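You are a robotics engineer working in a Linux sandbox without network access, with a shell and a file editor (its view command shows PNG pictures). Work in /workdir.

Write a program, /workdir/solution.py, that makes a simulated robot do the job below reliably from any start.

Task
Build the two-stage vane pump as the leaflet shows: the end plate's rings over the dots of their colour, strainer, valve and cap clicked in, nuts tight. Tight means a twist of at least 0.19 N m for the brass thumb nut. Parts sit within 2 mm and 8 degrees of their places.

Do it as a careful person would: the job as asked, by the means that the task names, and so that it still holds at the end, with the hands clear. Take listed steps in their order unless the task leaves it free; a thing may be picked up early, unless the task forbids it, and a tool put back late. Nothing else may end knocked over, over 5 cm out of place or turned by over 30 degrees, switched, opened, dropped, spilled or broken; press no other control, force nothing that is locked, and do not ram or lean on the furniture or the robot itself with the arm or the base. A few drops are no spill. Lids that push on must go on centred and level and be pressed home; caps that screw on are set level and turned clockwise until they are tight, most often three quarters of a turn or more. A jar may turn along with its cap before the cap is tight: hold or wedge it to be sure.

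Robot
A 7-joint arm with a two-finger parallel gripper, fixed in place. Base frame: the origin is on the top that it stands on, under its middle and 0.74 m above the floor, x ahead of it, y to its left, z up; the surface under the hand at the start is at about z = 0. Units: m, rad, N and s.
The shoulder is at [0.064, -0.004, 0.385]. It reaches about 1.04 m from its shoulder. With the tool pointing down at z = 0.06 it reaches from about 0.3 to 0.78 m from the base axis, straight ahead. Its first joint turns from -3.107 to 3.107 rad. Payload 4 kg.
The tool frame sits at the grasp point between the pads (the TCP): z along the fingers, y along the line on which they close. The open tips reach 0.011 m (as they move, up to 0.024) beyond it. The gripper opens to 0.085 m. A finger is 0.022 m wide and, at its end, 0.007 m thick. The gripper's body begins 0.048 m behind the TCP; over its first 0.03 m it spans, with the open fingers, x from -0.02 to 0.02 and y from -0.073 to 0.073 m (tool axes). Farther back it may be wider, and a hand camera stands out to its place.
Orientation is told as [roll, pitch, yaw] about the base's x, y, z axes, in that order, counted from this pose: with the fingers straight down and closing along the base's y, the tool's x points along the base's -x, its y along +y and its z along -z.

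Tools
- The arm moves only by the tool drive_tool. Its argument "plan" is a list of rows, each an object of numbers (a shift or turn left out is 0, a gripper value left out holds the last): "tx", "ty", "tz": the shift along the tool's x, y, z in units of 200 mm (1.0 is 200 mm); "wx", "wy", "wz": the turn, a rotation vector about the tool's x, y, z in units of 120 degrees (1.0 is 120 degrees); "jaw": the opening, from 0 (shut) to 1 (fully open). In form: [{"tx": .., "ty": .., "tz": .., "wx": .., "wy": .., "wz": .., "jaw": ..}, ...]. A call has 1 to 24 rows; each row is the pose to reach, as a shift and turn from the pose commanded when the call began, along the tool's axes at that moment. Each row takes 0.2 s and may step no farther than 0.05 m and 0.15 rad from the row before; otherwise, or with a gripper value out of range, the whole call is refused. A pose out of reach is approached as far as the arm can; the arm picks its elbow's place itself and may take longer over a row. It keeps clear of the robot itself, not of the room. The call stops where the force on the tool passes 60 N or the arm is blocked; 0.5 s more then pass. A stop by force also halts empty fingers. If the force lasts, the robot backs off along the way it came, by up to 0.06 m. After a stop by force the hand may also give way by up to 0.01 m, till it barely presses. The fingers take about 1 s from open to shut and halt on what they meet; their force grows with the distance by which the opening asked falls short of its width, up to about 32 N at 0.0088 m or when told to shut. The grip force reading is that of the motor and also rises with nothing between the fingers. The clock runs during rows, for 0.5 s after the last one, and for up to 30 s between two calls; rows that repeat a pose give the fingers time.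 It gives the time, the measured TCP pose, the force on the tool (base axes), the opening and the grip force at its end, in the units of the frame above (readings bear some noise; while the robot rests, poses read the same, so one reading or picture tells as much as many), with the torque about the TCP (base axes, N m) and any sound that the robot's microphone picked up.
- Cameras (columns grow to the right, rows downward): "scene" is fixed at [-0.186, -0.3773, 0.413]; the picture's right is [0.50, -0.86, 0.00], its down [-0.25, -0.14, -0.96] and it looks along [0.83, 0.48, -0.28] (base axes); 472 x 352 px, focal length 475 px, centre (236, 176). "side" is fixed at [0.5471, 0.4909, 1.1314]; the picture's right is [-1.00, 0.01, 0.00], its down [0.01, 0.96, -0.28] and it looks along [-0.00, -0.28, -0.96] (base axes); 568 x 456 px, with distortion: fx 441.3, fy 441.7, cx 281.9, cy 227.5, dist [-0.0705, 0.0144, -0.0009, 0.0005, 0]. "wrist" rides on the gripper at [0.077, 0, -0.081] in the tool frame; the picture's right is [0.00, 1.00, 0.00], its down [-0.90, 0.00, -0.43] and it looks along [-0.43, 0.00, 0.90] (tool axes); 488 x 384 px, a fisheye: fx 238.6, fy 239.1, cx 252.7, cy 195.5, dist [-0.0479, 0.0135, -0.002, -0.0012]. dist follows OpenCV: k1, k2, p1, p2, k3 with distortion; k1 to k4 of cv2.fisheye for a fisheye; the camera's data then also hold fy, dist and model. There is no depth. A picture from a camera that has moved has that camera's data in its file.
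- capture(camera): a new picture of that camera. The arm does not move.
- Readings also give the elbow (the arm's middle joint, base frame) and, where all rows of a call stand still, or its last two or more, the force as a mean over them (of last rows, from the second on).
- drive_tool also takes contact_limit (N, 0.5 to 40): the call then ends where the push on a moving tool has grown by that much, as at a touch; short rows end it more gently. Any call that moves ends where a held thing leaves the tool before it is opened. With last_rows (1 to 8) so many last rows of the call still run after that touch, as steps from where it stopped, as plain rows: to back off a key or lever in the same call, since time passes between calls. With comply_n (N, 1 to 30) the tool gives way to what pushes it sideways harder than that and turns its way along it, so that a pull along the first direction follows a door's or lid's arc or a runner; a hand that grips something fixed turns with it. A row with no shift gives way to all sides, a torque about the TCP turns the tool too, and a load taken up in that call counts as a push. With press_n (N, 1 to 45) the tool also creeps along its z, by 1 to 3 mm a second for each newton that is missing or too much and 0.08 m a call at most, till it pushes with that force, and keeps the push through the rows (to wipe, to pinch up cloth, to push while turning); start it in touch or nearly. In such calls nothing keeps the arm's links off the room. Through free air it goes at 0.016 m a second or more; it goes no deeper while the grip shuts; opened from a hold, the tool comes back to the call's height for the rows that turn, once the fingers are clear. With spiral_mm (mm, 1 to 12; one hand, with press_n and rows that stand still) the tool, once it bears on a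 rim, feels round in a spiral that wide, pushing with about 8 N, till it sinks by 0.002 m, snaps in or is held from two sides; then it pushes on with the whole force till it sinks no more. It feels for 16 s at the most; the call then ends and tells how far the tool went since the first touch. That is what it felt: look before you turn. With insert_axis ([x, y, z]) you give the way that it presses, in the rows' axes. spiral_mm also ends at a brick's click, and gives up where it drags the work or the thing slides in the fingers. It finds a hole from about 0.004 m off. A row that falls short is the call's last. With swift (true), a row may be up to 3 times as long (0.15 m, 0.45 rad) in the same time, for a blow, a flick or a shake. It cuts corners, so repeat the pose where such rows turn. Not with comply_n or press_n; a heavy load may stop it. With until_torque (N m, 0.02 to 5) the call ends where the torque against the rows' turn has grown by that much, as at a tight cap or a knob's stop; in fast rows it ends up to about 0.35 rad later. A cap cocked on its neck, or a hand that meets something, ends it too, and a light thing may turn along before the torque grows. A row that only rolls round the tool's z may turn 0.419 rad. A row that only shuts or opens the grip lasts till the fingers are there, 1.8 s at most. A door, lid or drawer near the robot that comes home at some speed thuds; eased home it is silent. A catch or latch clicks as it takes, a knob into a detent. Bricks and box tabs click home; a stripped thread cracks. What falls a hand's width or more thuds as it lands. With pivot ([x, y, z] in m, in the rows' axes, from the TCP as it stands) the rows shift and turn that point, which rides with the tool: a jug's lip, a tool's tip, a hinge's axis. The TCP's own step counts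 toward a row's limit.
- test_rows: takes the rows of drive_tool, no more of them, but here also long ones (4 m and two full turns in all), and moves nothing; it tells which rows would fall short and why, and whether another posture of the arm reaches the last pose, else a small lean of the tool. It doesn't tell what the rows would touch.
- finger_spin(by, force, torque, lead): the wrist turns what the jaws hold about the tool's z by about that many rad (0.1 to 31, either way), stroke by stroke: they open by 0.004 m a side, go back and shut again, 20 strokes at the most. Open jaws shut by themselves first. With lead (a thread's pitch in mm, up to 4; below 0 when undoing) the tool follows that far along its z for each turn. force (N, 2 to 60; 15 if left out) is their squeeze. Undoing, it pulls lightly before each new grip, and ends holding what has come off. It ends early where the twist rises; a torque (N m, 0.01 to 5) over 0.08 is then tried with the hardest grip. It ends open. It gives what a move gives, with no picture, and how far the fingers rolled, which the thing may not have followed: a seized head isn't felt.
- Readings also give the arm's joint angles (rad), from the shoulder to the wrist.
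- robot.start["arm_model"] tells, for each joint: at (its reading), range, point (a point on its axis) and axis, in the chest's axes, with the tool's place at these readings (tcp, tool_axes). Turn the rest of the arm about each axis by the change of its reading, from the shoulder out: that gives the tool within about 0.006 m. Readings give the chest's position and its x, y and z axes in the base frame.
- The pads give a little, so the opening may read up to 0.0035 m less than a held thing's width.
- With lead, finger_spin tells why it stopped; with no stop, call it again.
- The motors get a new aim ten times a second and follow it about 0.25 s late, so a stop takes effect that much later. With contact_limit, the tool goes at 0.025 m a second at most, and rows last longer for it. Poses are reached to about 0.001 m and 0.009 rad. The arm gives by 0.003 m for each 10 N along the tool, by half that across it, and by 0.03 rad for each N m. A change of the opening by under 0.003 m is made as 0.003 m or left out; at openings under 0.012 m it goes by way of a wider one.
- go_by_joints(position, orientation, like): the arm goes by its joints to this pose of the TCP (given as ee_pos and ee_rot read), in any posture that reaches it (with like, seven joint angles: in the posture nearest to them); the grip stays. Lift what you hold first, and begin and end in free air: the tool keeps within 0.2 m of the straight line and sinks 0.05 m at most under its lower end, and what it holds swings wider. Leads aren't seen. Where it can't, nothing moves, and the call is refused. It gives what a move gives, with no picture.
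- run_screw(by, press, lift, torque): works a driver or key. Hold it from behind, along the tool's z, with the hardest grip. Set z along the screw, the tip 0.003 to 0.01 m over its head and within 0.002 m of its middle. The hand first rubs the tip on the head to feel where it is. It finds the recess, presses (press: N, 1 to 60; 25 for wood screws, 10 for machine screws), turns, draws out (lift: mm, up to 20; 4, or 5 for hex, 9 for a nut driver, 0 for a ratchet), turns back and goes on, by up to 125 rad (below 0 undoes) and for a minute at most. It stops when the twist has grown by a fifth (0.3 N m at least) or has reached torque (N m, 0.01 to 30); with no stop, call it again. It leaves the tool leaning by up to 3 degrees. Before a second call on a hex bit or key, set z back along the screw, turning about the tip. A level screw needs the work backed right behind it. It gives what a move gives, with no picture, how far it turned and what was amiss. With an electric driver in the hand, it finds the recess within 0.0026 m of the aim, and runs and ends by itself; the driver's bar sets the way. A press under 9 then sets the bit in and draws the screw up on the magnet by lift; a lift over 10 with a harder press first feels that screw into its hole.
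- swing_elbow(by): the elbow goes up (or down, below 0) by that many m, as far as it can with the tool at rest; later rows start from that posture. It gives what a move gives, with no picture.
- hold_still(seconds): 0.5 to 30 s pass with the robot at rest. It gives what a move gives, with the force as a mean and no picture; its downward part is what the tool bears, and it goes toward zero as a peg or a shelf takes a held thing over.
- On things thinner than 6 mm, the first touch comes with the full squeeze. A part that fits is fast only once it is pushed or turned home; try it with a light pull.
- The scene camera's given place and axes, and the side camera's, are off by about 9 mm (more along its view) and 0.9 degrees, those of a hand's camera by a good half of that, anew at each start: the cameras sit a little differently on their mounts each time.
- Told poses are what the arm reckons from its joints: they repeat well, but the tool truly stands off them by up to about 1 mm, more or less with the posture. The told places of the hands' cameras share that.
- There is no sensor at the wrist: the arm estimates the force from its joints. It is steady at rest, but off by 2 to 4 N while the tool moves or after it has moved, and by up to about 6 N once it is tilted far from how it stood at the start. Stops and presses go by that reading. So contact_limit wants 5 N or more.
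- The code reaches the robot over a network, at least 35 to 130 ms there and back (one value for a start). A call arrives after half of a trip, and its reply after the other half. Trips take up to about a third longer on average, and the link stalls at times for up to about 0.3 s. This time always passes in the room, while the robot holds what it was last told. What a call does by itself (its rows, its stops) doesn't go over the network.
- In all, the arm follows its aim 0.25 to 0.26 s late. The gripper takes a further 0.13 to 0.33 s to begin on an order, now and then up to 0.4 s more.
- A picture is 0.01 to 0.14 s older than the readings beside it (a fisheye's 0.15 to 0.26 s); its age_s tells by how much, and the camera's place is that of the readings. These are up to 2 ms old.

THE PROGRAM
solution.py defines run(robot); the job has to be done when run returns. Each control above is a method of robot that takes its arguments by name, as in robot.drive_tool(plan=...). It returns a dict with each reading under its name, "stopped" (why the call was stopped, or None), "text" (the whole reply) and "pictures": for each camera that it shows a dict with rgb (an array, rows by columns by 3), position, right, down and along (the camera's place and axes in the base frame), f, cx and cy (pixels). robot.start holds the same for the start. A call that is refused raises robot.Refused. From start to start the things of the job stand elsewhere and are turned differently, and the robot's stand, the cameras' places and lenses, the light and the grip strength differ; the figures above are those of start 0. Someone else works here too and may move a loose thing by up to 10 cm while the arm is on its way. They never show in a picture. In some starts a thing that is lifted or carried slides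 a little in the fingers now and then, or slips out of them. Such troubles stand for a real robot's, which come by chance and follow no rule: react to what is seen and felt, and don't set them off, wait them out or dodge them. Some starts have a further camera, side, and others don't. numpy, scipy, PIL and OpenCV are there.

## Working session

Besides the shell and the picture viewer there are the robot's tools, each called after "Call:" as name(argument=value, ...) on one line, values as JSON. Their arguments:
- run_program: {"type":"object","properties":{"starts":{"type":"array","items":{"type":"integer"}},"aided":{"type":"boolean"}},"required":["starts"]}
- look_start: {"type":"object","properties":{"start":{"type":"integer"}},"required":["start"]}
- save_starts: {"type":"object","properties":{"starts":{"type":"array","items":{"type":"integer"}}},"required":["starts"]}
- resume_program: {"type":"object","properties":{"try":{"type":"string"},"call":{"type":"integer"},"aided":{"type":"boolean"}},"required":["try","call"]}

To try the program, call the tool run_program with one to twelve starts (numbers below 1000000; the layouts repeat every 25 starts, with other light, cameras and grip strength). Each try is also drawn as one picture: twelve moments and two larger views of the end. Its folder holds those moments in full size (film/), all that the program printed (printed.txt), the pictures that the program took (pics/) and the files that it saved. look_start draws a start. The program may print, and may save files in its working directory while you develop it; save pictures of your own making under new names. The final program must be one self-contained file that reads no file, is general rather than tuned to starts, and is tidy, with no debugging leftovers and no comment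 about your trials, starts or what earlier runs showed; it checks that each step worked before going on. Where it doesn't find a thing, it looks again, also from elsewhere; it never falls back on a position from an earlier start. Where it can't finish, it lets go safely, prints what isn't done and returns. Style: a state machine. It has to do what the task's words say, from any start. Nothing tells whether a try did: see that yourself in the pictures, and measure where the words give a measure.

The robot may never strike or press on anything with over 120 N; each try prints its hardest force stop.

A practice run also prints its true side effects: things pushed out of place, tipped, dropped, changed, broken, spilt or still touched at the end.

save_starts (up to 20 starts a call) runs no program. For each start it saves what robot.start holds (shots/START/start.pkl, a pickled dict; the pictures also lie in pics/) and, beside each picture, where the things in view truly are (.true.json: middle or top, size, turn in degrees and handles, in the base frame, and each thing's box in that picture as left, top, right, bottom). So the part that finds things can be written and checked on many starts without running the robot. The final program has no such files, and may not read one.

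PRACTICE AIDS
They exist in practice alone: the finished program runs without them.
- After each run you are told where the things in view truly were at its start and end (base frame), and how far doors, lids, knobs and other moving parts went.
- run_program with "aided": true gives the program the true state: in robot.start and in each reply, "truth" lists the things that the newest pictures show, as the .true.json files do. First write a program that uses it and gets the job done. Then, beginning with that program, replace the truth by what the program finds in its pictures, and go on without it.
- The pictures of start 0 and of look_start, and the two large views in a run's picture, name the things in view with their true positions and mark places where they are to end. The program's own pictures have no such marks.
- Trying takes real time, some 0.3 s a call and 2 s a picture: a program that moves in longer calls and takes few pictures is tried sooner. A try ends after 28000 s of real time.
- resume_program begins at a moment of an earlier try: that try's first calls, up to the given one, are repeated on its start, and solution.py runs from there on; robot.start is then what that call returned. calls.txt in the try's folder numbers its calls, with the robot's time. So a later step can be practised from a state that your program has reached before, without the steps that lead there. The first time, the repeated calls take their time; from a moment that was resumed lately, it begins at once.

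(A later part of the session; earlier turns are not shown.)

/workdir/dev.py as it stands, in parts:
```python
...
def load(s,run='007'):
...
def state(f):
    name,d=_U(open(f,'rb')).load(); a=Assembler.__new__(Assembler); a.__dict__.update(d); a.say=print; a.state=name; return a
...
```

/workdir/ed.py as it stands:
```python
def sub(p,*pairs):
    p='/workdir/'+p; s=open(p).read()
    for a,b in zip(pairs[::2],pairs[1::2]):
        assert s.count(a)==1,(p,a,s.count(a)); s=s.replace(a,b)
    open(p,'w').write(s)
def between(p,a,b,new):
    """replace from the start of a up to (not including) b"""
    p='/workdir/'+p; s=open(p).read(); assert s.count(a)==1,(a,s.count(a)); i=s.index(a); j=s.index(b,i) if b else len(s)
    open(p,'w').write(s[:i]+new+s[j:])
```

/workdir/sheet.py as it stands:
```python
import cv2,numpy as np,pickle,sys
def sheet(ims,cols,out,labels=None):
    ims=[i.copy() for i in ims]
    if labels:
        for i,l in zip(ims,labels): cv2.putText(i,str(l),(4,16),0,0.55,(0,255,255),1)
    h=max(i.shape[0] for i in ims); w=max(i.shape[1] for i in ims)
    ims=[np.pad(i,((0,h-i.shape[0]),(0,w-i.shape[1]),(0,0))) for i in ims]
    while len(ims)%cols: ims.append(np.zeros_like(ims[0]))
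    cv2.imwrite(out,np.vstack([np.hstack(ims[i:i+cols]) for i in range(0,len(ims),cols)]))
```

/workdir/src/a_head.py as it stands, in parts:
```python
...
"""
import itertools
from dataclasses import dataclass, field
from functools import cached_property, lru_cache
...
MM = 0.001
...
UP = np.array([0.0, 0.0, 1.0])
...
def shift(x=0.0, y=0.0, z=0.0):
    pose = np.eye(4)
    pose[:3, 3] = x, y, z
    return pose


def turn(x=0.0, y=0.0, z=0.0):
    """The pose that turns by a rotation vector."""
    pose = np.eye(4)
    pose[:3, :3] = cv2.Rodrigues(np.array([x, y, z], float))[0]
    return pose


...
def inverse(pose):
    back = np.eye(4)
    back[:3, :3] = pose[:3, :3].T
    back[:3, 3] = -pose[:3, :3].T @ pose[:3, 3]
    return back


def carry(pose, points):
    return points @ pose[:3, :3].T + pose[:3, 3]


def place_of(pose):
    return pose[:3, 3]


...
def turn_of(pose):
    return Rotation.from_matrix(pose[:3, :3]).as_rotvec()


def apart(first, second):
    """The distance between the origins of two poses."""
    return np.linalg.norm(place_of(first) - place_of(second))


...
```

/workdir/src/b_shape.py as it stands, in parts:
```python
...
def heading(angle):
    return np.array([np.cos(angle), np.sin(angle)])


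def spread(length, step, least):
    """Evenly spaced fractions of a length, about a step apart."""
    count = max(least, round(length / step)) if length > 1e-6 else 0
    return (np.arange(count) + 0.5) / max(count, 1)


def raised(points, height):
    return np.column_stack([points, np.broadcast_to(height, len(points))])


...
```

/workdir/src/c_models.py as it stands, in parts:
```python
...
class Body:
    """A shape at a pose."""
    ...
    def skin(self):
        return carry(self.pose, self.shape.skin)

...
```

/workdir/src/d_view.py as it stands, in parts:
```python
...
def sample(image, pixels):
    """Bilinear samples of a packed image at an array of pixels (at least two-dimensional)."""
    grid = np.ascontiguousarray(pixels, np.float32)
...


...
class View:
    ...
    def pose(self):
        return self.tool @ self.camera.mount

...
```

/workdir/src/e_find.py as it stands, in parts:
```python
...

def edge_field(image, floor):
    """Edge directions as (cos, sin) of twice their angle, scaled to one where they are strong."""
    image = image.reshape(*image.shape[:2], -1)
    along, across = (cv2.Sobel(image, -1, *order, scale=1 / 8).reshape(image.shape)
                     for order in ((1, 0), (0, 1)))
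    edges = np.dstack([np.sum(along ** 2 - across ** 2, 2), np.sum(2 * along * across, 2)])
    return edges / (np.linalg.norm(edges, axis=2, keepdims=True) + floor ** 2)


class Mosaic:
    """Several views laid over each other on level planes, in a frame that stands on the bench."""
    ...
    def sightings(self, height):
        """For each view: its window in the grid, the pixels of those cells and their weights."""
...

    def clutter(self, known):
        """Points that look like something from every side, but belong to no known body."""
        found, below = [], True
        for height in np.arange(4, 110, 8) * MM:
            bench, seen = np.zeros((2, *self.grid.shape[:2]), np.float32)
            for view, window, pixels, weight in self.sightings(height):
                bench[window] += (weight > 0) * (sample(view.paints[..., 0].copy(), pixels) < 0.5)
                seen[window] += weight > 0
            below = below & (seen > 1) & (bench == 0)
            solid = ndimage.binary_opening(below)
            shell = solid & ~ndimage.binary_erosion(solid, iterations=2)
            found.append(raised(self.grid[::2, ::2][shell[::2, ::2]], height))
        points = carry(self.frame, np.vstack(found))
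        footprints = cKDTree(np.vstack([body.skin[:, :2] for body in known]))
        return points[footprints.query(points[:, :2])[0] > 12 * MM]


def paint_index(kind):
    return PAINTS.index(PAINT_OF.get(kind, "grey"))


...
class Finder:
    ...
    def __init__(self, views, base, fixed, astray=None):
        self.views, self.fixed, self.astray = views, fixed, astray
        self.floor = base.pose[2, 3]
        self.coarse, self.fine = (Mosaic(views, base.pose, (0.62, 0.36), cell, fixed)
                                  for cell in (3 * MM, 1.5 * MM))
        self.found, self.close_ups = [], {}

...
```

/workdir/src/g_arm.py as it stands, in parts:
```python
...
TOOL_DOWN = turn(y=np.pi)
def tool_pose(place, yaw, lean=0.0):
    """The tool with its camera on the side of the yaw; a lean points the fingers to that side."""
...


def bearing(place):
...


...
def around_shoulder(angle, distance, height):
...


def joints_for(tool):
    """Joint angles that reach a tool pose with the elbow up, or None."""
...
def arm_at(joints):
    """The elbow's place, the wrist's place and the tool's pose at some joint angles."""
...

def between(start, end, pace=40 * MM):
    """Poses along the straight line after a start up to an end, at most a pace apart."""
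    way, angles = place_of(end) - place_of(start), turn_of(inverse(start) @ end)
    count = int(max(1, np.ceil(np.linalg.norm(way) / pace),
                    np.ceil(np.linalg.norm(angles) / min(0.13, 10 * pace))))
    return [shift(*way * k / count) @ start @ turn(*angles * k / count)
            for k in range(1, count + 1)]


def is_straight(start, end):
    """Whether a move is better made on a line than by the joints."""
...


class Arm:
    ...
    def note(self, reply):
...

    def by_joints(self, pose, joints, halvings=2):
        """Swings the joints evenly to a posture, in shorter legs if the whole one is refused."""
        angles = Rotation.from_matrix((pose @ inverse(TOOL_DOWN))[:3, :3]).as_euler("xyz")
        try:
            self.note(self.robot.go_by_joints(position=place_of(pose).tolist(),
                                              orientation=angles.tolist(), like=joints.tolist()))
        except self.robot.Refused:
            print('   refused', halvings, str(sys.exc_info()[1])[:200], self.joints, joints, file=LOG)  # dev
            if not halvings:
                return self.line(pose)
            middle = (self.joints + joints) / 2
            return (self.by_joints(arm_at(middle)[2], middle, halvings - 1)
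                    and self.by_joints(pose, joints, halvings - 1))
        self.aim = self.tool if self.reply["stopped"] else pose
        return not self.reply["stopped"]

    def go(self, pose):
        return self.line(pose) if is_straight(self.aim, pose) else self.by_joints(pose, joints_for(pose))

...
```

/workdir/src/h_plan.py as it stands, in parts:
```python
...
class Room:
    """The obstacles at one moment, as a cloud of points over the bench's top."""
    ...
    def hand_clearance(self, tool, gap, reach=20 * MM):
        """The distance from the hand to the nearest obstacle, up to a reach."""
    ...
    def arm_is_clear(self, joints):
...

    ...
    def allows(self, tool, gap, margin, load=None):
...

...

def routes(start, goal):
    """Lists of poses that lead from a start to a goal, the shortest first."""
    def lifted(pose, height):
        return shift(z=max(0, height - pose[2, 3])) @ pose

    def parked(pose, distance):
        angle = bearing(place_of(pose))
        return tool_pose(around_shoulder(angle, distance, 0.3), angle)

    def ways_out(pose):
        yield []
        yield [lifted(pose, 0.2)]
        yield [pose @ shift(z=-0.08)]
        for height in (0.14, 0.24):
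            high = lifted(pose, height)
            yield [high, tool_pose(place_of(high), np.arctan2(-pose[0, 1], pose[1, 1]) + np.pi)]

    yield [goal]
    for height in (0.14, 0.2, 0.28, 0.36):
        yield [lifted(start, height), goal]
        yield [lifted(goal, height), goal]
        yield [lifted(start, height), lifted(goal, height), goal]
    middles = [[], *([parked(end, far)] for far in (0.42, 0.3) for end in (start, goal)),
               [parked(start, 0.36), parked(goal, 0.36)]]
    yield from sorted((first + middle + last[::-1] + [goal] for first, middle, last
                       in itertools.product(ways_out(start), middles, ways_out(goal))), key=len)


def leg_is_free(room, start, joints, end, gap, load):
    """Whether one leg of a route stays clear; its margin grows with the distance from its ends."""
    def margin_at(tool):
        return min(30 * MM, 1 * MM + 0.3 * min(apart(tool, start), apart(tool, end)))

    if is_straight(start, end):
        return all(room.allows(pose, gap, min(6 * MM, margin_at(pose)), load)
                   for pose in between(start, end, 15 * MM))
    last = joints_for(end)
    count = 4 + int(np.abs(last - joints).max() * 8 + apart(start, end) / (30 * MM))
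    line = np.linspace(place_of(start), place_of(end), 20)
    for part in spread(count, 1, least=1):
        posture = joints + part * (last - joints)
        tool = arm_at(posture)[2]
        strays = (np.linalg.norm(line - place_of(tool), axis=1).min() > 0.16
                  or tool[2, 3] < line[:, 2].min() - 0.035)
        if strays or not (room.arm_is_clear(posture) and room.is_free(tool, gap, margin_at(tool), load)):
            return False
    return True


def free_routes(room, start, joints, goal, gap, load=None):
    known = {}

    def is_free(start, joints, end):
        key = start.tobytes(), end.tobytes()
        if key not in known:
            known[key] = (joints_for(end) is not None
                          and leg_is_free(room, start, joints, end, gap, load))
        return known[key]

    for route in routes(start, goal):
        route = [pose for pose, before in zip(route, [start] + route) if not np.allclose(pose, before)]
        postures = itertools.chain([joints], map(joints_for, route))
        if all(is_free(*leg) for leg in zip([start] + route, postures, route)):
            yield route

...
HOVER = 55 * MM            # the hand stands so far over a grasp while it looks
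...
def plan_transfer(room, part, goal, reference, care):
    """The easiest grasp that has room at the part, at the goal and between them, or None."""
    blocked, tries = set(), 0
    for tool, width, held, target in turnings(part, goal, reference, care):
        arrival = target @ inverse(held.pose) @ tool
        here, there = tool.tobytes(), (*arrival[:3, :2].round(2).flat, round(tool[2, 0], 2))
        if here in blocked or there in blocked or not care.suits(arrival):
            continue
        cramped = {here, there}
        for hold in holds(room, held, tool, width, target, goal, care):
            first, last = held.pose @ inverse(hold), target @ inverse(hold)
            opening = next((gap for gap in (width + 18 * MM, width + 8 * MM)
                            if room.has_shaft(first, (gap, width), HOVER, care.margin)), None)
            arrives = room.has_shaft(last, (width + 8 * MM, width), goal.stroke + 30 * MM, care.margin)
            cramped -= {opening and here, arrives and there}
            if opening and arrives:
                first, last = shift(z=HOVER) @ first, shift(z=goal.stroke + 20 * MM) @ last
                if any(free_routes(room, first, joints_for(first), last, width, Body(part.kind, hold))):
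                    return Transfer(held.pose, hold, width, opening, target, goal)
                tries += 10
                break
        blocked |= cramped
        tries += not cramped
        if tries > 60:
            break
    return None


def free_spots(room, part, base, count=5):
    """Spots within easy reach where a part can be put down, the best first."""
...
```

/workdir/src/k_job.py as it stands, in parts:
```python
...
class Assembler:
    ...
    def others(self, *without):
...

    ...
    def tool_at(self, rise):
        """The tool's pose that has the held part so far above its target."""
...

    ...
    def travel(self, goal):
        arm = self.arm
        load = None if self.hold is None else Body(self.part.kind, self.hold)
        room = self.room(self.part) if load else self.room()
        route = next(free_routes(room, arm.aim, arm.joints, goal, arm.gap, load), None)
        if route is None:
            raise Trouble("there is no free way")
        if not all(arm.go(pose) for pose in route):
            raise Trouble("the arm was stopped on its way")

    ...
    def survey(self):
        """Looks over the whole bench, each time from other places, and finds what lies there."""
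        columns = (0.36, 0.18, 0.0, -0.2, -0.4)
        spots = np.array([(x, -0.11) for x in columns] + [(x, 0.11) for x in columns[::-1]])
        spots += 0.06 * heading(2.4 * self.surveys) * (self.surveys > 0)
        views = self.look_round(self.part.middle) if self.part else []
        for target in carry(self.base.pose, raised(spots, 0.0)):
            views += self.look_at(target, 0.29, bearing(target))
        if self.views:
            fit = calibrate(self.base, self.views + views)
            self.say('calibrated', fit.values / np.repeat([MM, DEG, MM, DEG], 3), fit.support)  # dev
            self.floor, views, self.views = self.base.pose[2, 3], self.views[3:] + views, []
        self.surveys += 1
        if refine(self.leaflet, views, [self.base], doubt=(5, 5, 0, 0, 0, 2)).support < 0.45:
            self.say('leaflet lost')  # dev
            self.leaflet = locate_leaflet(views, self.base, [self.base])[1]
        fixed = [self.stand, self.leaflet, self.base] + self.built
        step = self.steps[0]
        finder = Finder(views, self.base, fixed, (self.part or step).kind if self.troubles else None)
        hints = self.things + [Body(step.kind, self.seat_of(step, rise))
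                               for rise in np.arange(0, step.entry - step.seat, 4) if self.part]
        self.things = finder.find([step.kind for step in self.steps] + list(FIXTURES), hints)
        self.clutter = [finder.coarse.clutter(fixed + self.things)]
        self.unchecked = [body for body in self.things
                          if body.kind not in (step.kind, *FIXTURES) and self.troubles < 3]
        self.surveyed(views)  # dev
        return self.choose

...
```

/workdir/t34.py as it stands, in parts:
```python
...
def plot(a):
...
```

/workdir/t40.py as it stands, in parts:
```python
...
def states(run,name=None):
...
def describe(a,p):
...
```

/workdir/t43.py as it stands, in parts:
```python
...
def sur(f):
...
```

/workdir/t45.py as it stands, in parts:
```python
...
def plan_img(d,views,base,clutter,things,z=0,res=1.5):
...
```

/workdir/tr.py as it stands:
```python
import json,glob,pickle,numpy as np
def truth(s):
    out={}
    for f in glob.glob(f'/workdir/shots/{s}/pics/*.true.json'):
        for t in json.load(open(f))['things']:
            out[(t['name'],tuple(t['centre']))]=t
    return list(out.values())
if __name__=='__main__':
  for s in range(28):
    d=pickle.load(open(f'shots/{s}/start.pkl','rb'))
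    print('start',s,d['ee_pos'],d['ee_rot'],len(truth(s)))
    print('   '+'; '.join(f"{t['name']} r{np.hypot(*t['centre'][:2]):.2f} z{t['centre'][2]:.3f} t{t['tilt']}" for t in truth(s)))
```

```bash
cd /workdir && export OMP_NUM_THREADS=1; cat > t44.py <<'E'
from dev import *
from t40 import *
a=state('runs/031_start9/st/498.pkl'); b=state('runs/031_start9/st/499.pkl')
print(place_of(a.arm.tool),a.arm.joints,'->',place_of(b.arm.tool),b.arm.joints,'target',place_of(a.transfer.target), a.arm.tool[:3,2])
describe(a,a.part)
room=a.room(a.part); goal=a.tool_at(0.02); load=Body(a.part.kind,a.hold)
r=next(free_routes(room,a.arm.aim,a.arm.joints,goal,a.arm.gap,load)); print([place_of(p) for p in r])
print(free_spots(room,a.part,a.base))
print([j['range'] for j in pickle.load(open('shots/0/start.pkl','rb'))['arm_model']['joints']])
cv2.imwrite('v/a.png',plot(a))
E
python3 t44.py | cut -c1-600; tail -n +1 runs/031_start9/calls.txt | sed -n '497,503p'; cat t34.py
```

```text
[ 0.41 -0.13  0.08] [-1.25  1.02 -0.8   2.29 -1.17 -0.25 -0.61] -> [0.44 0.1  0.17] [-0.31  0.59 -0.37  2.19 -0.59  0.31 -0.37] target [ 0.47  0.3  -0.  ] [ 0.35  0.23 -0.91]
strainer r 0.377 [328.74 130.12   8.35] lying False bottom -0.8 yaw-bearing 87 [(54, 'plate rest'), (100, 'nut'), (132, 'nut')] clutter 97
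[array([0.3 , 0.18, 0.3 ]), array([0.46, 0.29, 0.04])]
[array([ 0.43,  0.26, -0.  ]), array([ 0.47,  0.3 , -0.  ]), array([ 0.56,  0.05, -0.  ]), array([ 0.4 , -0.13, -0.  ]), array([ 0.5 ,  0.36, -0.  ])]
497 867.4 s drive_tool
498 868.5 s drive_tool
499 873.2 s go_by_joints
500 874.4 s drive_tool
501 875.8 s drive_tool
502 876.6 s drive_tool
503 878.3 s drive_tool
from dev import *
def setup(s,upto):
    d=pickle.load(open(f'v/scene{s}.pkl' if str(s).isdigit() else s,'rb'))
    a=Assembler.__new__(Assembler); a.stand=Body('robot stand',np.eye(4)); a.base=Body('base',d['base']); a.built=[]; a.steps=leaflet_steps(); a.part=a.transfer=None; a.plans=0
    a.leaflet=Body('leaflet',d['leaflet']); a.things=[Body(*t) for t in d['things']]; a.unchecked=[b for b in a.things if b.kind not in (*FIXTURES,'tall rotor')]; a.clutter=[d['clutter']]; a.floor=d['base'][2,3]; a.say=print
    for i in range(upto):
        st=a.steps.pop(0); a.built.append(Body(st.kind,a.seat_of(st)))
        a.things.remove(min((b for b in a.things if b.kind==st.kind),key=lambda b:apart(b.pose,a.base.pose)))
    return a
def plot(a):
    im=np.zeros((400,680,3),'u1'); F=inverse(a.base.pose)
    def dots(P,c):
        for x,y,z in carry(F,P): cv2.circle(im,(int(340+x*540),int(220-y*540)),0,c(z),-1)
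    dots(a.clutter[0],lambda z:(0,0,int(80+1500*z)))
    for b in [a.stand]+a.others(): dots(b.skin,lambda z:(0,255,255) if b.kind==a.steps[0].kind else (170,170,170))
    return im
if __name__=='__main__':
  ims=[]
  for s,k in ((1,6),(8,7),(16,14)):
    a=setup(s,k); ims.append(plot(a))
    for p in [b for b in a.things if b.kind==a.steps[0].kind]:
        near=sorted((round(1e3*b.distance(p.skin).min()),b.kind) for b in a.others(p))[:3]
        print(s,p.kind,'r %.2f'%outreach(p.middle),carry(inverse(a.base.pose),p.middle)/MM,attitude(p),is_askew(p),'bottom %.1f'%(p.bottom/MM),'yaw-bearing %.0f'%(wrap(yaw_of(p.pose)-bearing(p.middle),np.pi)/DEG),near,'clutter %.0f'%(1e3*p.distance(a.clutter[0]).min()))
  sheet(ims,2,'v/a.png')Traceback (most recent call last):
  File "/workdir/t44.py", line 9, in <module>
    print([j['range'] for j in pickle.load(open('shots/0/start.pkl','rb'))['arm_model']['joints']])
                               ~~~~~~~~~~~~~~~~~~~~~~~~~~~~~~~~~~~~~~~~~~~~~~~~~~~~~~~~^^^^^^^^^^
KeyError: 'joints'
```

View /workdir/v/a.png

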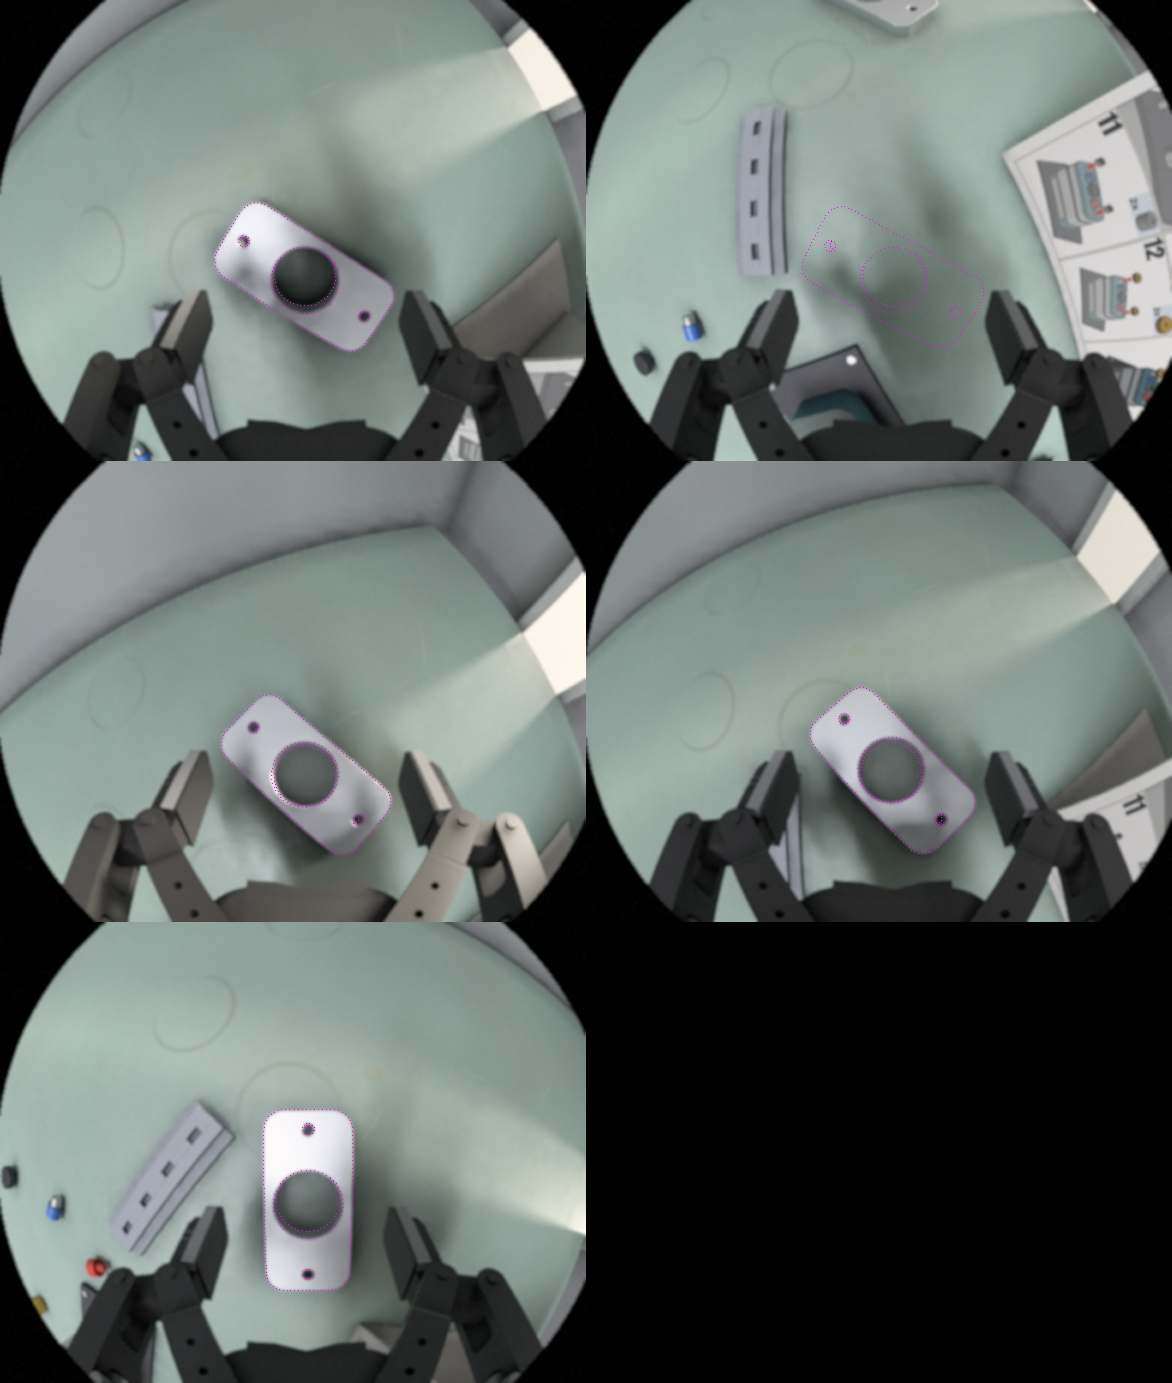

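```bash
cd /workdir && export OMP_NUM_THREADS=1; cp -r src old/src_031; cat > e1.py <<'E'
from ed import *
between('src/e_find.py','    def clutter(self, known):','def paint_index','''    def strange_cells(self):
        """The cells of the bench's top that look like something else from most sides."""
        strange, seen = np.zeros((2, *self.grid.shape[:2]), np.float32)
        for view, window, pixels, weight in self.sightings(4 * MM):
            strange[window] += (weight > 0) * (sample(view.paints, pixels)[..., 0] > 0.5)
            seen[window] += weight > 0
        return (seen > 1) & (strange > 0.7 * seen)


def find_clutter(views, base, known):
    """Points round the things that have no model: the wider one is, the taller it is taken to be."""
    mosaic = Mosaic(views, base.pose, BENCH_HALF, 3 * MM, known)
    footprints = cKDTree(np.vstack([body.skin[:, :2] for body in known]))
    distance = footprints.query(carry(base.pose, raised(mosaic.grid.reshape(-1, 2), 0.0))[:, :2])[0]
    solid = mosaic.strange_cells() & (distance.reshape(mosaic.grid.shape[:2]) > 10 * MM)
    solid = ndimage.binary_opening(solid)
    labels, count = ndimage.label(ndimage.binary_dilation(solid, iterations=4))
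    points = [np.zeros((0, 3))]
    for label in range(1, count + 1):
        patch = labels == label
        height = min(TALLEST_CLUTTER, 3 * mosaic.cell * np.sqrt(np.sum(solid & patch)))
        patch = ndimage.binary_erosion(patch, iterations=3)
        rim = (patch & ~ndimage.binary_erosion(patch, iterations=2))[::2, ::2]
        points += [raised(mosaic.grid[::2, ::2][rim], z) for z in np.arange(4 * MM, height, 10 * MM)]
        points.append(raised(mosaic.grid[::4, ::4][patch[::4, ::4]], height))
    return carry(base.pose, np.vstack(points))


''')
sub('src/e_find.py','Mosaic(views, base.pose, (0.62, 0.36), cell, fixed)','Mosaic(views, base.pose, BENCH_HALF, cell, fixed)',
'''def edge_field(image, floor):''','''BENCH_HALF = (0.62, 0.36)   # things are looked for so far along and across the base
TALLEST_CLUTTER = 0.125


def edge_field(image, floor):''')
sub('src/k_job.py','[finder.coarse.clutter(fixed + self.things)]','[find_clutter(views, self.base, fixed + self.things)]')
E
cat ed.py; python3 e1.py; cat > t46.py <<'E'
from t45 import *
ims=[]
for f in sys.argv[1:]:
    d,views,base,fixed=sur('runs/'+f+'.pkl'); known=fixed+[base]+[Body(*t) for t in d['things']+d['built']]
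    t0=time.process_time(); cl=find_clutter(views,base,known); print(f,len(cl),len(d['clutter']),time.process_time()-t0, sorted((round(1e3*b.distance(cl).min()),b.kind) for b in known[3:])[:3])
    ims.append(cv2.resize(plan_img(d,views,base,cl,0,res=2)[1],None,fx=1,fy=1))
sheet(ims,2,'v/a.png')
E
python3 t46.py 031_start5/sur1 031_start7/sur1 031_start9/sur1 031_start10/sur1 031_start12/sur2 031_start13/sur1
```

```text
def sub(p,*pairs):
    p='/workdir/'+p; s=open(p).read()
    for a,b in zip(pairs[::2],pairs[1::2]):
        assert s.count(a)==1,(p,a,s.count(a)); s=s.replace(a,b)
    open(p,'w').write(s)
def between(p,a,b,new):
    """replace from the start of a up to (not including) b"""
    p='/workdir/'+p; s=open(p).read(); assert s.count(a)==1,(a,s.count(a)); i=s.index(a); j=s.index(b,i) if b else len(s)
    open(p,'w').write(s[:i]+new+s[j:])
031_start5/sur1 7517 5951 1.5943439010000002 [(29, 'nut'), (39, 'strainer'), (82, 'short stator')]
031_start7/sur1 5949 5755 1.4543239390000018 [(60, 'spacer'), (82, 'nut'), (97, 'valve')]
031_start9/sur1 5978 5571 1.360360103999998 [(58, 'nut'), (92, 'strainer'), (103, 'nut')]
031_start10/sur1 6009 5659 1.3990330679999943 [(127, 'nut'), (150, 'short rotor'), (156, 'tall stator')]
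031_start12/sur2 6576 5454 1.1799967930000008 [(104, 'spacer'), (111, 'nut'), (113, 'vane holder')]
031_start13/sur1 6996 5837 1.3048642410000042 [(59, 'nut'), (79, 'valve'), (145, 'spacer')]
```

View /workdir/v/a.png

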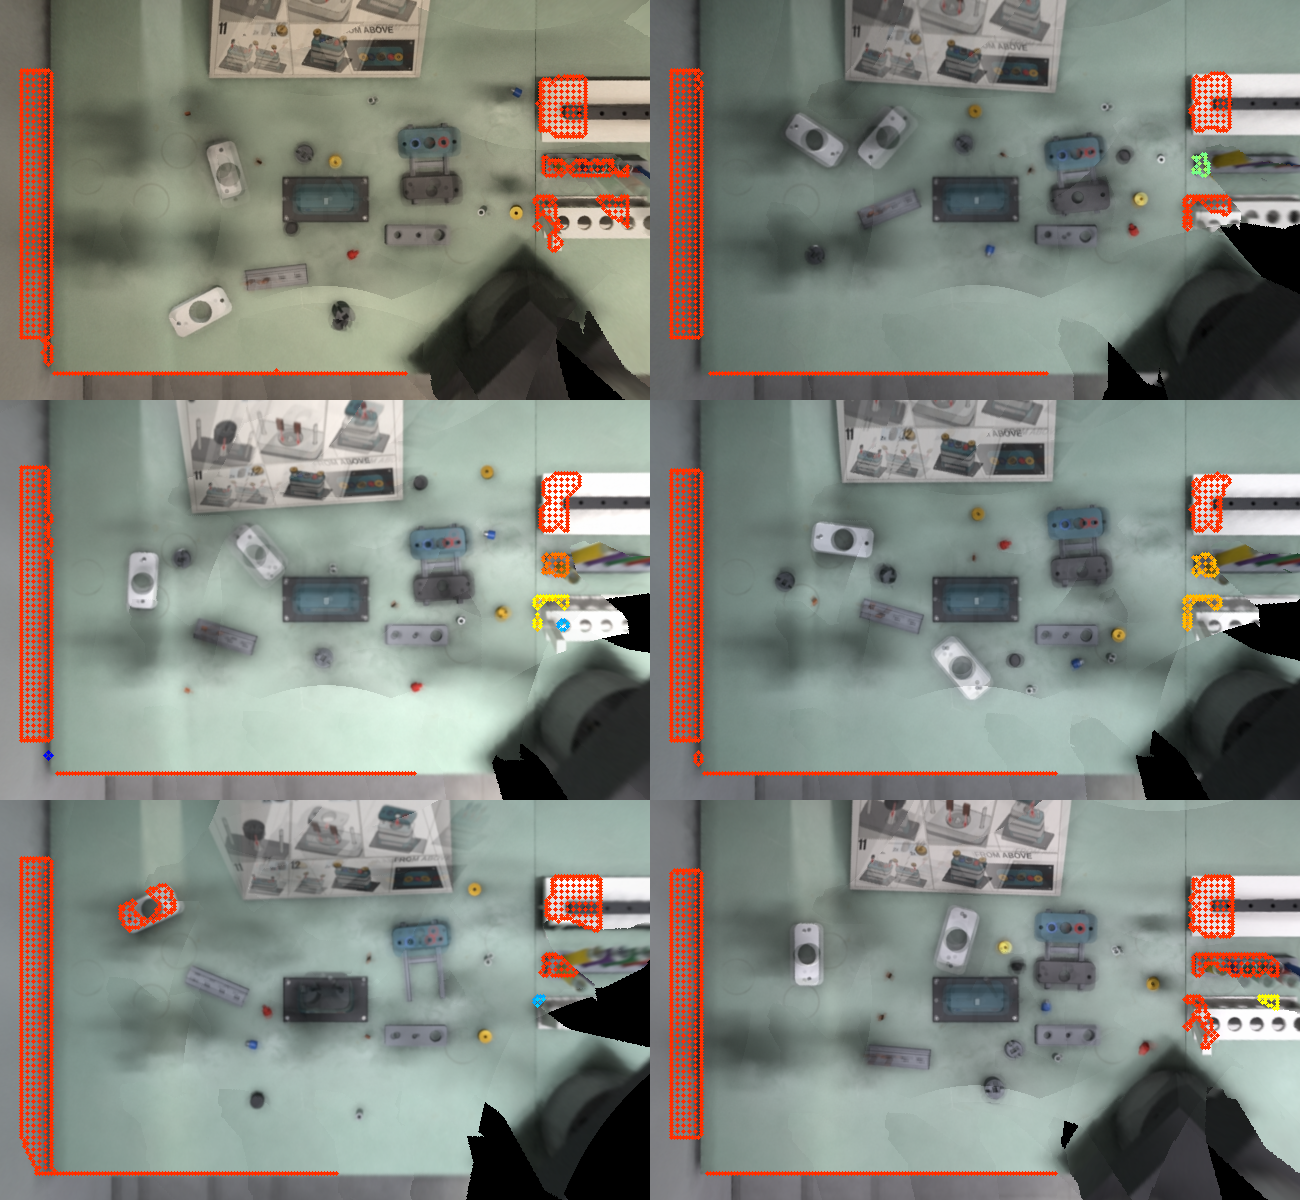

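```bash
cd /workdir && export OMP_NUM_THREADS=1; cat > e1.py <<'E'
from ed import *
between('src/e_find.py','def find_clutter(','def paint_index','''def is_unexplained(points, known):
    """Which points stand over no known body's footprint."""
    footprints = cKDTree(np.vstack([body.skin[:, :2] for body in known]))
    return footprints.query(points[..., :2])[0] > 10 * MM


def find_clutter(views, base, known):
    """Points round the things that have no model: the wider one is, the taller it is taken to be."""
    mosaic = Mosaic(views, base.pose, BENCH_HALF, 3 * MM, known)
    cells = carry(base.pose, np.pad(mosaic.grid, ((0, 0), (0, 0), (0, 1))))
    solid = ndimage.binary_opening(mosaic.strange_cells() & is_unexplained(cells, known))
    groups, count = ndimage.label(ndimage.binary_dilation(solid, iterations=8))
    solid = ndimage.binary_erosion(ndimage.binary_dilation(solid, iterations=4), iterations=3)
    points = [np.zeros((0, 3))]
    for patch in (solid & (groups == group + 1) for group in range(count)):
        height = min(TALLEST_CLUTTER, 2.5 * mosaic.cell * np.sqrt(patch.sum()))
        rim = cells[::2, ::2][(patch & ~ndimage.binary_erosion(patch, iterations=2))[::2, ::2]]
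        points += [rim + rise * UP for rise in np.arange(4 * MM, height, 10 * MM)]
        points.append(cells[::4, ::4][patch[::4, ::4]] + height * UP)
    return np.vstack(points)


''')
sub('src/k_job.py','''        self.clutter = [find_clutter(views, self.base, fixed + self.things)]
''','''        known = fixed + self.things
        self.clutter = [points[is_unexplained(points, known)] for points in self.clutter[:1]]
        self.clutter.append(find_clutter(views, self.base, known))
''')
# routes
sub('src/g_arm.py','''def between(start, end''','''def strays(first, last):
    """Whether the tool swings wide or low while the joints go evenly between two postures."""
    path = np.array([place_of(arm_at(joints)[2]) for joints in np.linspace(first, last, 9)])
    line = np.linspace(path[0], path[-1], 20)
    return cKDTree(line).query(path)[0].max() > 0.15 or path[:, 2].min() < line[:, 2].min() - 0.035


def between(start, end''')
between('src/g_arm.py','    def by_joints(','    def go(self','''    def by_joints(self, pose, joints, halvings=3):
        """Swings the joints evenly to a posture, in shorter legs if the whole one is too wide."""
        if not (halvings and strays(self.joints, joints)):
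            angles = Rotation.from_matrix((pose @ inverse(TOOL_DOWN))[:3, :3]).as_euler("xyz")
            with contextlib.suppress(self.robot.Refused):
                self.note(self.robot.go_by_joints(position=place_of(pose).tolist(),
                                                  orientation=angles.tolist(), like=joints.tolist()))
                self.aim = self.tool if self.reply["stopped"] else pose
                return not self.reply["stopped"]
            print('   refused', halvings, self.joints, joints, file=LOG)  # dev
        if not halvings:
            return self.line(pose)
        middle = (self.joints + joints) / 2
        return (self.by_joints(arm_at(middle)[2], middle, halvings - 1)
                and self.by_joints(pose, joints, halvings - 1))

''')
sub('src/a_head.py','import itertools\n','import contextlib\nimport itertools\n')
between('src/h_plan.py','    last = joints_for(end)\n','\n\n# -----','''    last = joints_for(end)
    count = 4 + int(np.abs(last - joints).max() * 8 + apart(start, end) / (30 * MM))
    for part in spread(count, 1, least=1):
        posture = joints + part * (last - joints)
        tool = arm_at(posture)[2]
        if not (room.arm_is_clear(posture) and room.is_free(tool, gap, margin_at(tool), load)):
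            return False
    return True


def free_routes(room, start, joints, goal, gap, load=None):
    """The routes that stay clear; those on which the tool swings wide come last."""
    known = {}

    def is_free(start, joints, end, may_stray):
        key, last = (start.tobytes(), end.tobytes()), joints_for(end)
        if key not in known:
            if last is None or (not may_stray and not is_straight(start, end) and strays(joints, last)):
                return False
            known[key] = leg_is_free(room, start, joints, end, gap, load)
        return known[key]

    for may_stray, route in itertools.product((False, True), routes(start, goal)):
        route = [pose for pose, before in zip(route, [start] + route) if not np.allclose(pose, before)]
        postures = itertools.chain([joints], map(joints_for, route))
        if all(is_free(*leg, may_stray) for leg in zip([start] + route, postures, route)):
            yield route
''')
E
python3 e1.py; cat > t44.py <<'E'
from dev import *
from t40 import *
for f in ('runs/031_start9/st/419.pkl','runs/031_start13/st/402.pkl'):
    a=state(f); t0=time.process_time()
    goal=shift(z=HOVER)@a.part.pose@inverse(a.transfer.hold); room=a.room()
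    r=next(free_routes(room,a.arm.aim,a.arm.joints,goal,a.arm.gap),None)
    print(time.process_time()-t0, r and [(place_of(p),joints_for(p)) for p in r])
print(pickle.load(open('shots/0/start.pkl','rb'))['arm_model'].keys(), pickle.load(open('shots/0/start.pkl','rb'))['arm_model']['range'])
E
python3 t44.py
```

```text
0.29612882399999996 None
2.254727097 [(array([ 0.39, -0.26,  0.3 ]), array([-0.66,  0.37,  0.  ,  1.76,  0.  ,  1.01,  0.  ])), (array([ 0.16, -0.08,  0.08]), array([-0.27,  0.86,  0.  ,  2.47, -2.68, -0.35, -0.16]))]
dict_keys(['at', 'range', 'point', 'axis', 'slides', 'tcp', 'tool_axes']) [[-3.05433, 3.05433], [-2.19911, 2.19911], [-3.05433, 3.05433], [0.03491, 2.53073], [-3.05433, 3.05433], [-2.04204, 2.04204], [-3.05433, 3.05433]]
```

```bash
cd /workdir && export OMP_NUM_THREADS=1; cat > t44.py <<'E'
from dev import *
from t40 import *
a=state('runs/031_start9/st/419.pkl'); room=a.room(); pose=a.arm.aim
up=tool_pose(place_of(pose),np.arctan2(-pose[0,1],pose[1,1])+np.pi); print(up[:3,:3],pose[:3,:3],joints_for(up))
for rise,out,share in itertools.product((0.03,0.06,0.12,0.2),(0,0.06),(0,0.5,1)):
    p=shift(*out*heading(bearing(place_of(pose))),rise)@pose@turn(*share*turn_of(inverse(pose)@up))
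    q=joints_for(p); print(rise,out,share,q,q is not None and leg_is_free(room,pose,a.arm.joints,p,a.arm.gap,None))
last=joints_for(tool_pose(around_shoulder(0.6,0.42,0.3),0.6))
for k in np.linspace(0,1,12):
    q=a.arm.joints+k*(last-a.arm.joints); t=arm_at(q)[2]; print(place_of(t),room.arm_is_clear(q),[(b.kind,round(1e3*Room([b],a.floor).hand_clearance(t,a.arm.gap,0.04))) for b in a.others() if Room([b],a.floor).hand_clearance(t,a.arm.gap,0.04)<0.03][:3])
E
python3 t44.py
```

```text
[[ 0.38  0.92 -0.  ]
 [ 0.92 -0.38 -0.  ]
 [-0.    0.   -1.  ]] [[ 0.27  0.92  0.27]
 [ 0.65 -0.38  0.66]
 [ 0.71  0.   -0.7 ]] [0.63 0.85 0.   1.97 0.   0.32 0.55]
0.03 0 0 [ 0.16  1.04  0.    2.45  0.79 -1.01  0.35] True
0.03 0 0.5 [ 0.43  0.78  0.    2.29  0.89 -0.34 -0.16] True
0.03 0 1 [0.63 0.77 0.   1.97 0.   0.4  0.55] False
0.03 0.06 0 [ 0.25  0.99  0.    2.29  0.83 -0.88  0.15] True
0.03 0.06 0.5 [ 0.46  0.8   0.    2.09  1.33 -0.26 -0.65] False
0.03 0.06 1 [0.63 0.84 0.   1.76 0.   0.54 0.55] False
0.06 0 0 [ 0.16  0.93  0.    2.48  0.83 -0.95  0.28] True
0.06 0 0.5 [ 0.43  0.68  0.    2.29  1.13 -0.29 -0.41] True
0.06 0 1 [0.63 0.7  0.   1.96 0.   0.47 0.55] False
0.06 0.06 0 [ 0.25  0.9   0.    2.31  0.88 -0.83  0.07] True
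0.06 0.06 0.5 [ 0.46  0.73  0.    2.09  1.63 -0.25 -0.96] True
0.06 0.06 1 [0.63 0.78 0.   1.75 0.   0.61 0.55] False
0.12 0 0 None False
0.12 0 0.5 [ 0.43  0.5   0.    2.26 -1.28  0.28  1.97] False
0.12 0 1 [0.63 0.57 0.   1.93 0.   0.64 0.55] False
0.12 0.06 0 [ 0.25  0.7   0.    2.32  1.03 -0.73 -0.14] True
0.12 0.06 0.5 [ 0.46  0.58  0.    2.07 -0.94  0.32  1.59] False
0.12 0.06 1 [0.63 0.67 0.   1.72 0.   0.75 0.55] False
0.2 0 0 [ 0.16  0.39  0.    2.45  1.32 -0.67 -0.41] False
0.2 0 0.5 [ 0.43  0.3   0.    2.17 -0.63  0.45  1.29] False
0.2 0 1 [0.63 0.43 0.   1.84 0.   0.87 0.55] False
0.2 0.06 0 [ 0.25  0.46  0.    2.28  1.37 -0.62 -0.57] True
0.2 0.06 0.5 [ 0.46  0.4   0.    1.99 -0.55  0.5   1.16] False
0.2 0.06 1 [0.63 0.54 0.   1.64 0.   0.96 0.55] False
[0.4  0.24 0.06] True [('valve', 17)]
[0.42 0.23 0.04] True [('base', 17), ('leaflet', 17), ('tall rotor', 17)]
[0.44 0.21 0.04] True [('base', 13), ('leaflet', 13), ('tall rotor', 13)]
[0.47 0.2  0.05] True [('base', 8), ('leaflet', 18), ('tall rotor', 18)]
[0.48 0.19 0.06] True [('base', 0), ('tall rotor', 26), ('tall stator', -8)]
[0.5  0.18 0.08] True [('base', -4), ('tall rotor', 21), ('tall stator', -3)]
[0.5  0.18 0.11] True [('base', -5), ('tall stator', 21), ('middle plate', 13)]
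[0.5  0.18 0.14] True [('base', -2), ('short stator', 27), ('end plate', 17)]
[0.49 0.19 0.18] True [('base', 29)]
[0.47 0.21 0.22] True []
[0.44 0.22 0.26] True []
[0.41 0.24 0.3 ] True []
```

```bash
cd /workdir && export OMP_NUM_THREADS=1; cat > e1.py <<'E'
from ed import *
between('src/h_plan.py','def routes(start, goal):','\n\n# -----','''def way_points(pose):
    """Poses that may lie on the way to or from a pose."""
    angle = bearing(place_of(pose))
    yield pose @ shift(z=-0.08)
    for height, outwards in ((0.14, 0), (0.2, 0), (0.28, 0), (0.36, 0), (0.16, 0.06), (0.26, 0.06)):
        if height > pose[2, 3]:
            high = shift(*outwards * heading(angle), height - pose[2, 3]) @ pose
            yield high
            if pose[2, 2] > -0.97:
                yield tool_pose(place_of(high), np.arctan2(-pose[0, 1], pose[1, 1]) + np.pi)
    for distance, height in ((0.42, 0.3), (0.3, 0.3), (0.36, 0.18)):
        yield tool_pose(around_shoulder(angle, distance, height), angle)


def leg_is_free(room, first, last, ends, gap, load):
    """Whether the way between two stops (each a pose and its joints) stays clear.

    The margin grows with the distance from the stops, and from the ends of the whole route.
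    """
    def margin_at(tool, poses, most):
        return min(most, 1 * MM + 0.3 * min(apart(tool, pose) for pose in poses))

    (start, joints), (end, last_joints) = first, last
    if is_straight(start, end):
        return all(room.allows(pose, gap, margin_at(pose, ends, 6 * MM), load)
                   for pose in between(start, end, 15 * MM))
    count = 4 + int(np.abs(last_joints - joints).max() * 8 + apart(start, end) / (30 * MM))
    for part in spread(count, 1, least=1):
        posture = joints + part * (last_joints - joints)
        tool = arm_at(posture)[2]
        margin = max(margin_at(tool, (start, end), 30 * MM), margin_at(tool, ends, 6 * MM))
        if not (room.arm_is_clear(posture) and room.is_free(tool, gap, margin, load)):
            return False
    return True


def leg_cost(first, last):
    return 0.3 + np.abs(last[1] - first[1]).max() + 3 * apart(first[0], last[0])


def find_route(room, start, joints, goal, gap, load=None):
    """The poses of the shortest clear route from a start to a goal, or None."""
    stops = [(pose, joints_for(pose)) for pose in (goal, *way_points(start), *way_points(goal))]
    if stops[0][1] is None:
        return None
    stops = [stop for stop in stops if stop[1] is not None] + [(start, joints)]
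    queue, reached = [(0.0, 0.0, [len(stops) - 1])], set()
    while queue:
        _, cost, path = heapq.heappop(queue)
        here = stops[path[-1]]
        if path[-1] in reached or (cost and not leg_is_free(room, stops[path[-2]], here, (start, goal), gap, load)):
            continue
        if here is stops[0]:
            return [stops[index][0] for index in path[1:]]
        reached.add(path[-1])
        for index, stop in enumerate(stops):
            if index not in reached:
                total = cost + leg_cost(here, stop)
                total += 2 * (not is_straight(here[0], stop[0]) and strays(here[1], stop[1]))
                heapq.heappush(queue, (total + leg_cost(stop, stops[0]) * (index > 0), total, path + [index]))
    return None
''')
sub('src/a_head.py','import itertools\n','import heapq\nimport itertools\n')
sub('src/h_plan.py','any(free_routes(room, first, joints_for(first), last, width, Body(part.kind, hold)))','find_route(room, first, joints_for(first), last, width, Body(part.kind, hold))')
sub('src/k_job.py','next(free_routes(room, arm.aim, arm.joints, goal, arm.gap, load), None)','find_route(room, arm.aim, arm.joints, goal, arm.gap, load)')
E
python3 e1.py; cat > t44.py <<'E'
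from dev import *
from t40 import *
for f in ('runs/031_start9/st/419.pkl','runs/031_start13/st/402.pkl'):
    a=state(f); t0=time.process_time()
    goal=shift(z=HOVER)@a.part.pose@inverse(a.transfer.hold); room=a.room()
    r=find_route(room,a.arm.aim,a.arm.joints,goal,a.arm.gap)
    print(time.process_time()-t0, r and [(place_of(p),joints_for(p)) for p in r])
import collections; C=collections.Counter(); T=[]
for run in sorted(glob.glob('runs/031*')):
  for a in states(run[5:]):
    if a.state=='bring' and a.hold is not None: goal=a.tool_at(a.transfer.goal.stroke+0.02); room=a.room(a.part); load=Body(a.part.kind,a.hold); gap=a.arm.gap
    elif a.state=='approach': goal=shift(z=HOVER)@a.transfer.source@inverse(a.transfer.hold); room=a.room(); load=None; gap=a.transfer.opening
    else: continue
    t0=time.process_time(); r=find_route(room,a.arm.aim,a.arm.joints,goal,gap,load); T.append(time.process_time()-t0); C[a.state,r and len(r)]+=1
    if not r: print('none',run,a.n,a.state,a.part.kind)
    elif load and max(p[2,3] for p in r)>0.25: print('high',run,a.n,a.part.kind,[place_of(p) for p in [a.arm.aim]+r])
print(C,np.mean(T),np.max(T))
E
timeout 560 python3 t44.py | cut -c1-250
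```

```text
0.414693959 [(array([0.44, 0.28, 0.16]), array([ 0.25,  0.76,  0.  ,  2.32,  0.98, -0.75, -0.07])), (array([0.35, 0.22, 0.18]), array([0.65, 0.48, 0.  , 2.11, 0.  , 0.55, 0.  ])), (array([0.4 , 0.26, 0.09]), array([0.65, 0.79, 0.  , 1.91, 0.  , 0.44,
0.575951722 [(array([0.45, 0.1 , 0.2 ]), array([ 0.24,  0.51,  0.  ,  1.95, -0.02,  0.68,  0.56])), (array([ 0.16, -0.08,  0.14]), array([-0.27,  0.64,  0.  ,  2.47, -2.85, -0.55,  0.02])), (array([ 0.16, -0.08,  0.08]), array([-0.27,  0.86,  0.  ,  
high runs/031_start10 142 tall vane [array([0.7 , 0.37, 0.11]), array([0.54, 0.2 , 0.28]), array([0.54, 0.2 , 0.13])]
high runs/031_start10 281 short stator [array([0.78, 0.35, 0.08]), array([0.61, 0.23, 0.26]), array([0.56, 0.2 , 0.18])]
high runs/031_start10 499 valve [array([0.57, 0.05, 0.08]), array([0.63, 0.06, 0.26]), array([0.63, 0.06, 0.16]), array([0.6 , 0.05, 0.05])]
high runs/031_start11 90 tall stator [array([0.74, 0.28, 0.08]), array([0.61, 0.22, 0.26]), array([0.56, 0.2 , 0.18])]
high runs/031_start11 272 tall vane [array([0.59, 0.1 , 0.08]), array([0.59, 0.1 , 0.2 ]), array([0.59, 0.11, 0.28]), array([0.59, 0.11, 0.06])]
high runs/031_start11 581 cap [array([0.23, 0.09, 0.09]), array([0.45, 0.16, 0.3 ]), array([0.56, 0.2 , 0.16])]
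high runs/031_start11 667 strainer [array([0.49, 0.32, 0.08]), array([0.54, 0.36, 0.26]), array([0.56, 0.38, 0.16]), array([0.51, 0.34, 0.05])]
high runs/031_start12 367 short stator [array([0.82, 0.28, 0.08]), array([0.61, 0.22, 0.26]), array([0.55, 0.2 , 0.18])]
high runs/031_start12 505 valve [array([0.6 , 0.08, 0.08]), array([0.65, 0.09, 0.26]), array([0.65, 0.09, 0.16]), array([0.63, 0.08, 0.05])]
high runs/031_start12 547 strainer [array([0.58, 0.36, 0.08]), array([0.58, 0.36, 0.36]), array([0.63, 0.08, 0.05])]
high runs/031_start13 316 short vane [array([0.56, 0.25, 0.09]), array([0.5 , 0.1 , 0.26]), array([0.44, 0.09, 0.15])]
high runs/031_start13 454 valve [array([ 0.16, -0.08,  0.08]), array([0.44, 0.17, 0.3 ]), array([0.57, 0.23, 0.05])]
high runs/031_start13 471 valve [array([0.57, 0.21, 0.08]), array([0.57, 0.21, 0.14]), array([0.65, 0.07, 0.26]), array([0.59, 0.06, 0.04])]
high runs/031_start13 537 strainer [array([0.6 , 0.04, 0.08]), array([0.6 , 0.04, 0.14]), array([0.62, 0.04, 0.26]), array([0.56, 0.04, 0.04])]
high runs/031_start14 90 tall stator [array([0.7 , 0.28, 0.08]), array([0.52, 0.17, 0.26]), array([0.52, 0.17, 0.18])]
high runs/031_start14 236 short stator [array([0.51, 0.47, 0.08]), array([0.52, 0.17, 0.25]), array([0.52, 0.17, 0.17])]
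high runs/031_start14 338 cap [array([0.43, 0.19, 0.08]), array([0.43, 0.19, 0.14]), array([0.36, 0.01, 0.3 ]), array([0.54, 0.01, 0.04])]
high runs/031_start14 382 valve [array([0.62, 0.07, 0.08]), array([0.65, 0.07, 0.26]), array([0.59, 0.06, 0.04])]
high runs/031_start14 497 strainer [array([ 0.35, -0.1 ,  0.08]), array([0.59, 0.06, 0.36]), array([0.59, 0.06, 0.04])]
high runs/031_start15 89 tall stator [array([0.52, 0.47, 0.08]), array([0.54, 0.23, 0.26]), array([0.49, 0.2 , 0.18])]
high runs/031_start15 355 valve [array([0.65, 0.25, 0.08]), array([0.65, 0.25, 0.14]), array([0.53, 0.4 , 0.26]), array([0.49, 0.36, 0.04])]
high runs/031_start15 373 valve [array([0.5 , 0.38, 0.09]), array([0.52, 0.21, 0.26]), array([0.47, 0.19, 0.16])]
high runs/031_start5 87 tall stator [array([0.64, 0.2 , 0.08]), array([0.47, 0.1 , 0.3 ]), array([0.45, 0.1 , 0.18])]
high runs/031_start5 220 short stator [array([0.48, 0.43, 0.08]), array([0.45, 0.1 , 0.25]), array([0.45, 0.1 , 0.17])]
high runs/031_start5 328 cap [array([0.54, 0.26, 0.09]), array([0.51, 0.11, 0.26]), array([0.45, 0.1 , 0.15])]
high runs/031_start5 370 valve [array([0.54, 0.26, 0.09]), array([0.49, 0.09, 0.26]), array([0.43, 0.08, 0.16])]
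high runs/031_start5 418 strainer [array([0.61, 0.05, 0.08]), array([0.61, 0.05, 0.14]), array([0.64, 0.06, 0.26]), array([0.58, 0.05, 0.04])]
high runs/031_start7 138 tall stator [array([0.74, 0.21, 0.08]), array([0.58, 0.19, 0.26]), array([0.52, 0.17, 0.18])]
high runs/031_start7 320 tall vane [array([0.65, 0.34, 0.11]), array([0.56, 0.18, 0.26]), array([0.51, 0.16, 0.14]), array([0.51, 0.16, 0.13])]
high runs/031_start7 399 short stator [array([0.83, 0.31, 0.08]), array([0.58, 0.19, 0.26]), array([0.52, 0.17, 0.18])]
high runs/031_start9 190 short rotor [array([0.81, 0.34, 0.08]), array([0.62, 0.22, 0.26]), array([0.57, 0.2 , 0.14])]
high runs/031_start9 264 short vane [array([0.45, 0.12, 0.09]), array([0.51, 0.14, 0.26]), array([0.57, 0.22, 0.15])]
high runs/031_start9 286 short vane [array([0.63, 0.53, 0.09]), array([0.6 , 0.22, 0.26]), array([0.55, 0.2 , 0.15])]
high runs/031_start9 498 strainer [array([ 0.41, -0.13,  0.08]), array([0.51, 0.33, 0.26]), array([0.46, 0.29, 0.04])]
Counter({('bring', 2): 151, ('approach', 2): 135, ('approach', 1): 70, ('bring', 1): 21, ('bring', 3): 21, ('approach', 3): 9}) 0.2688498519336608 2.0052899509999946
```

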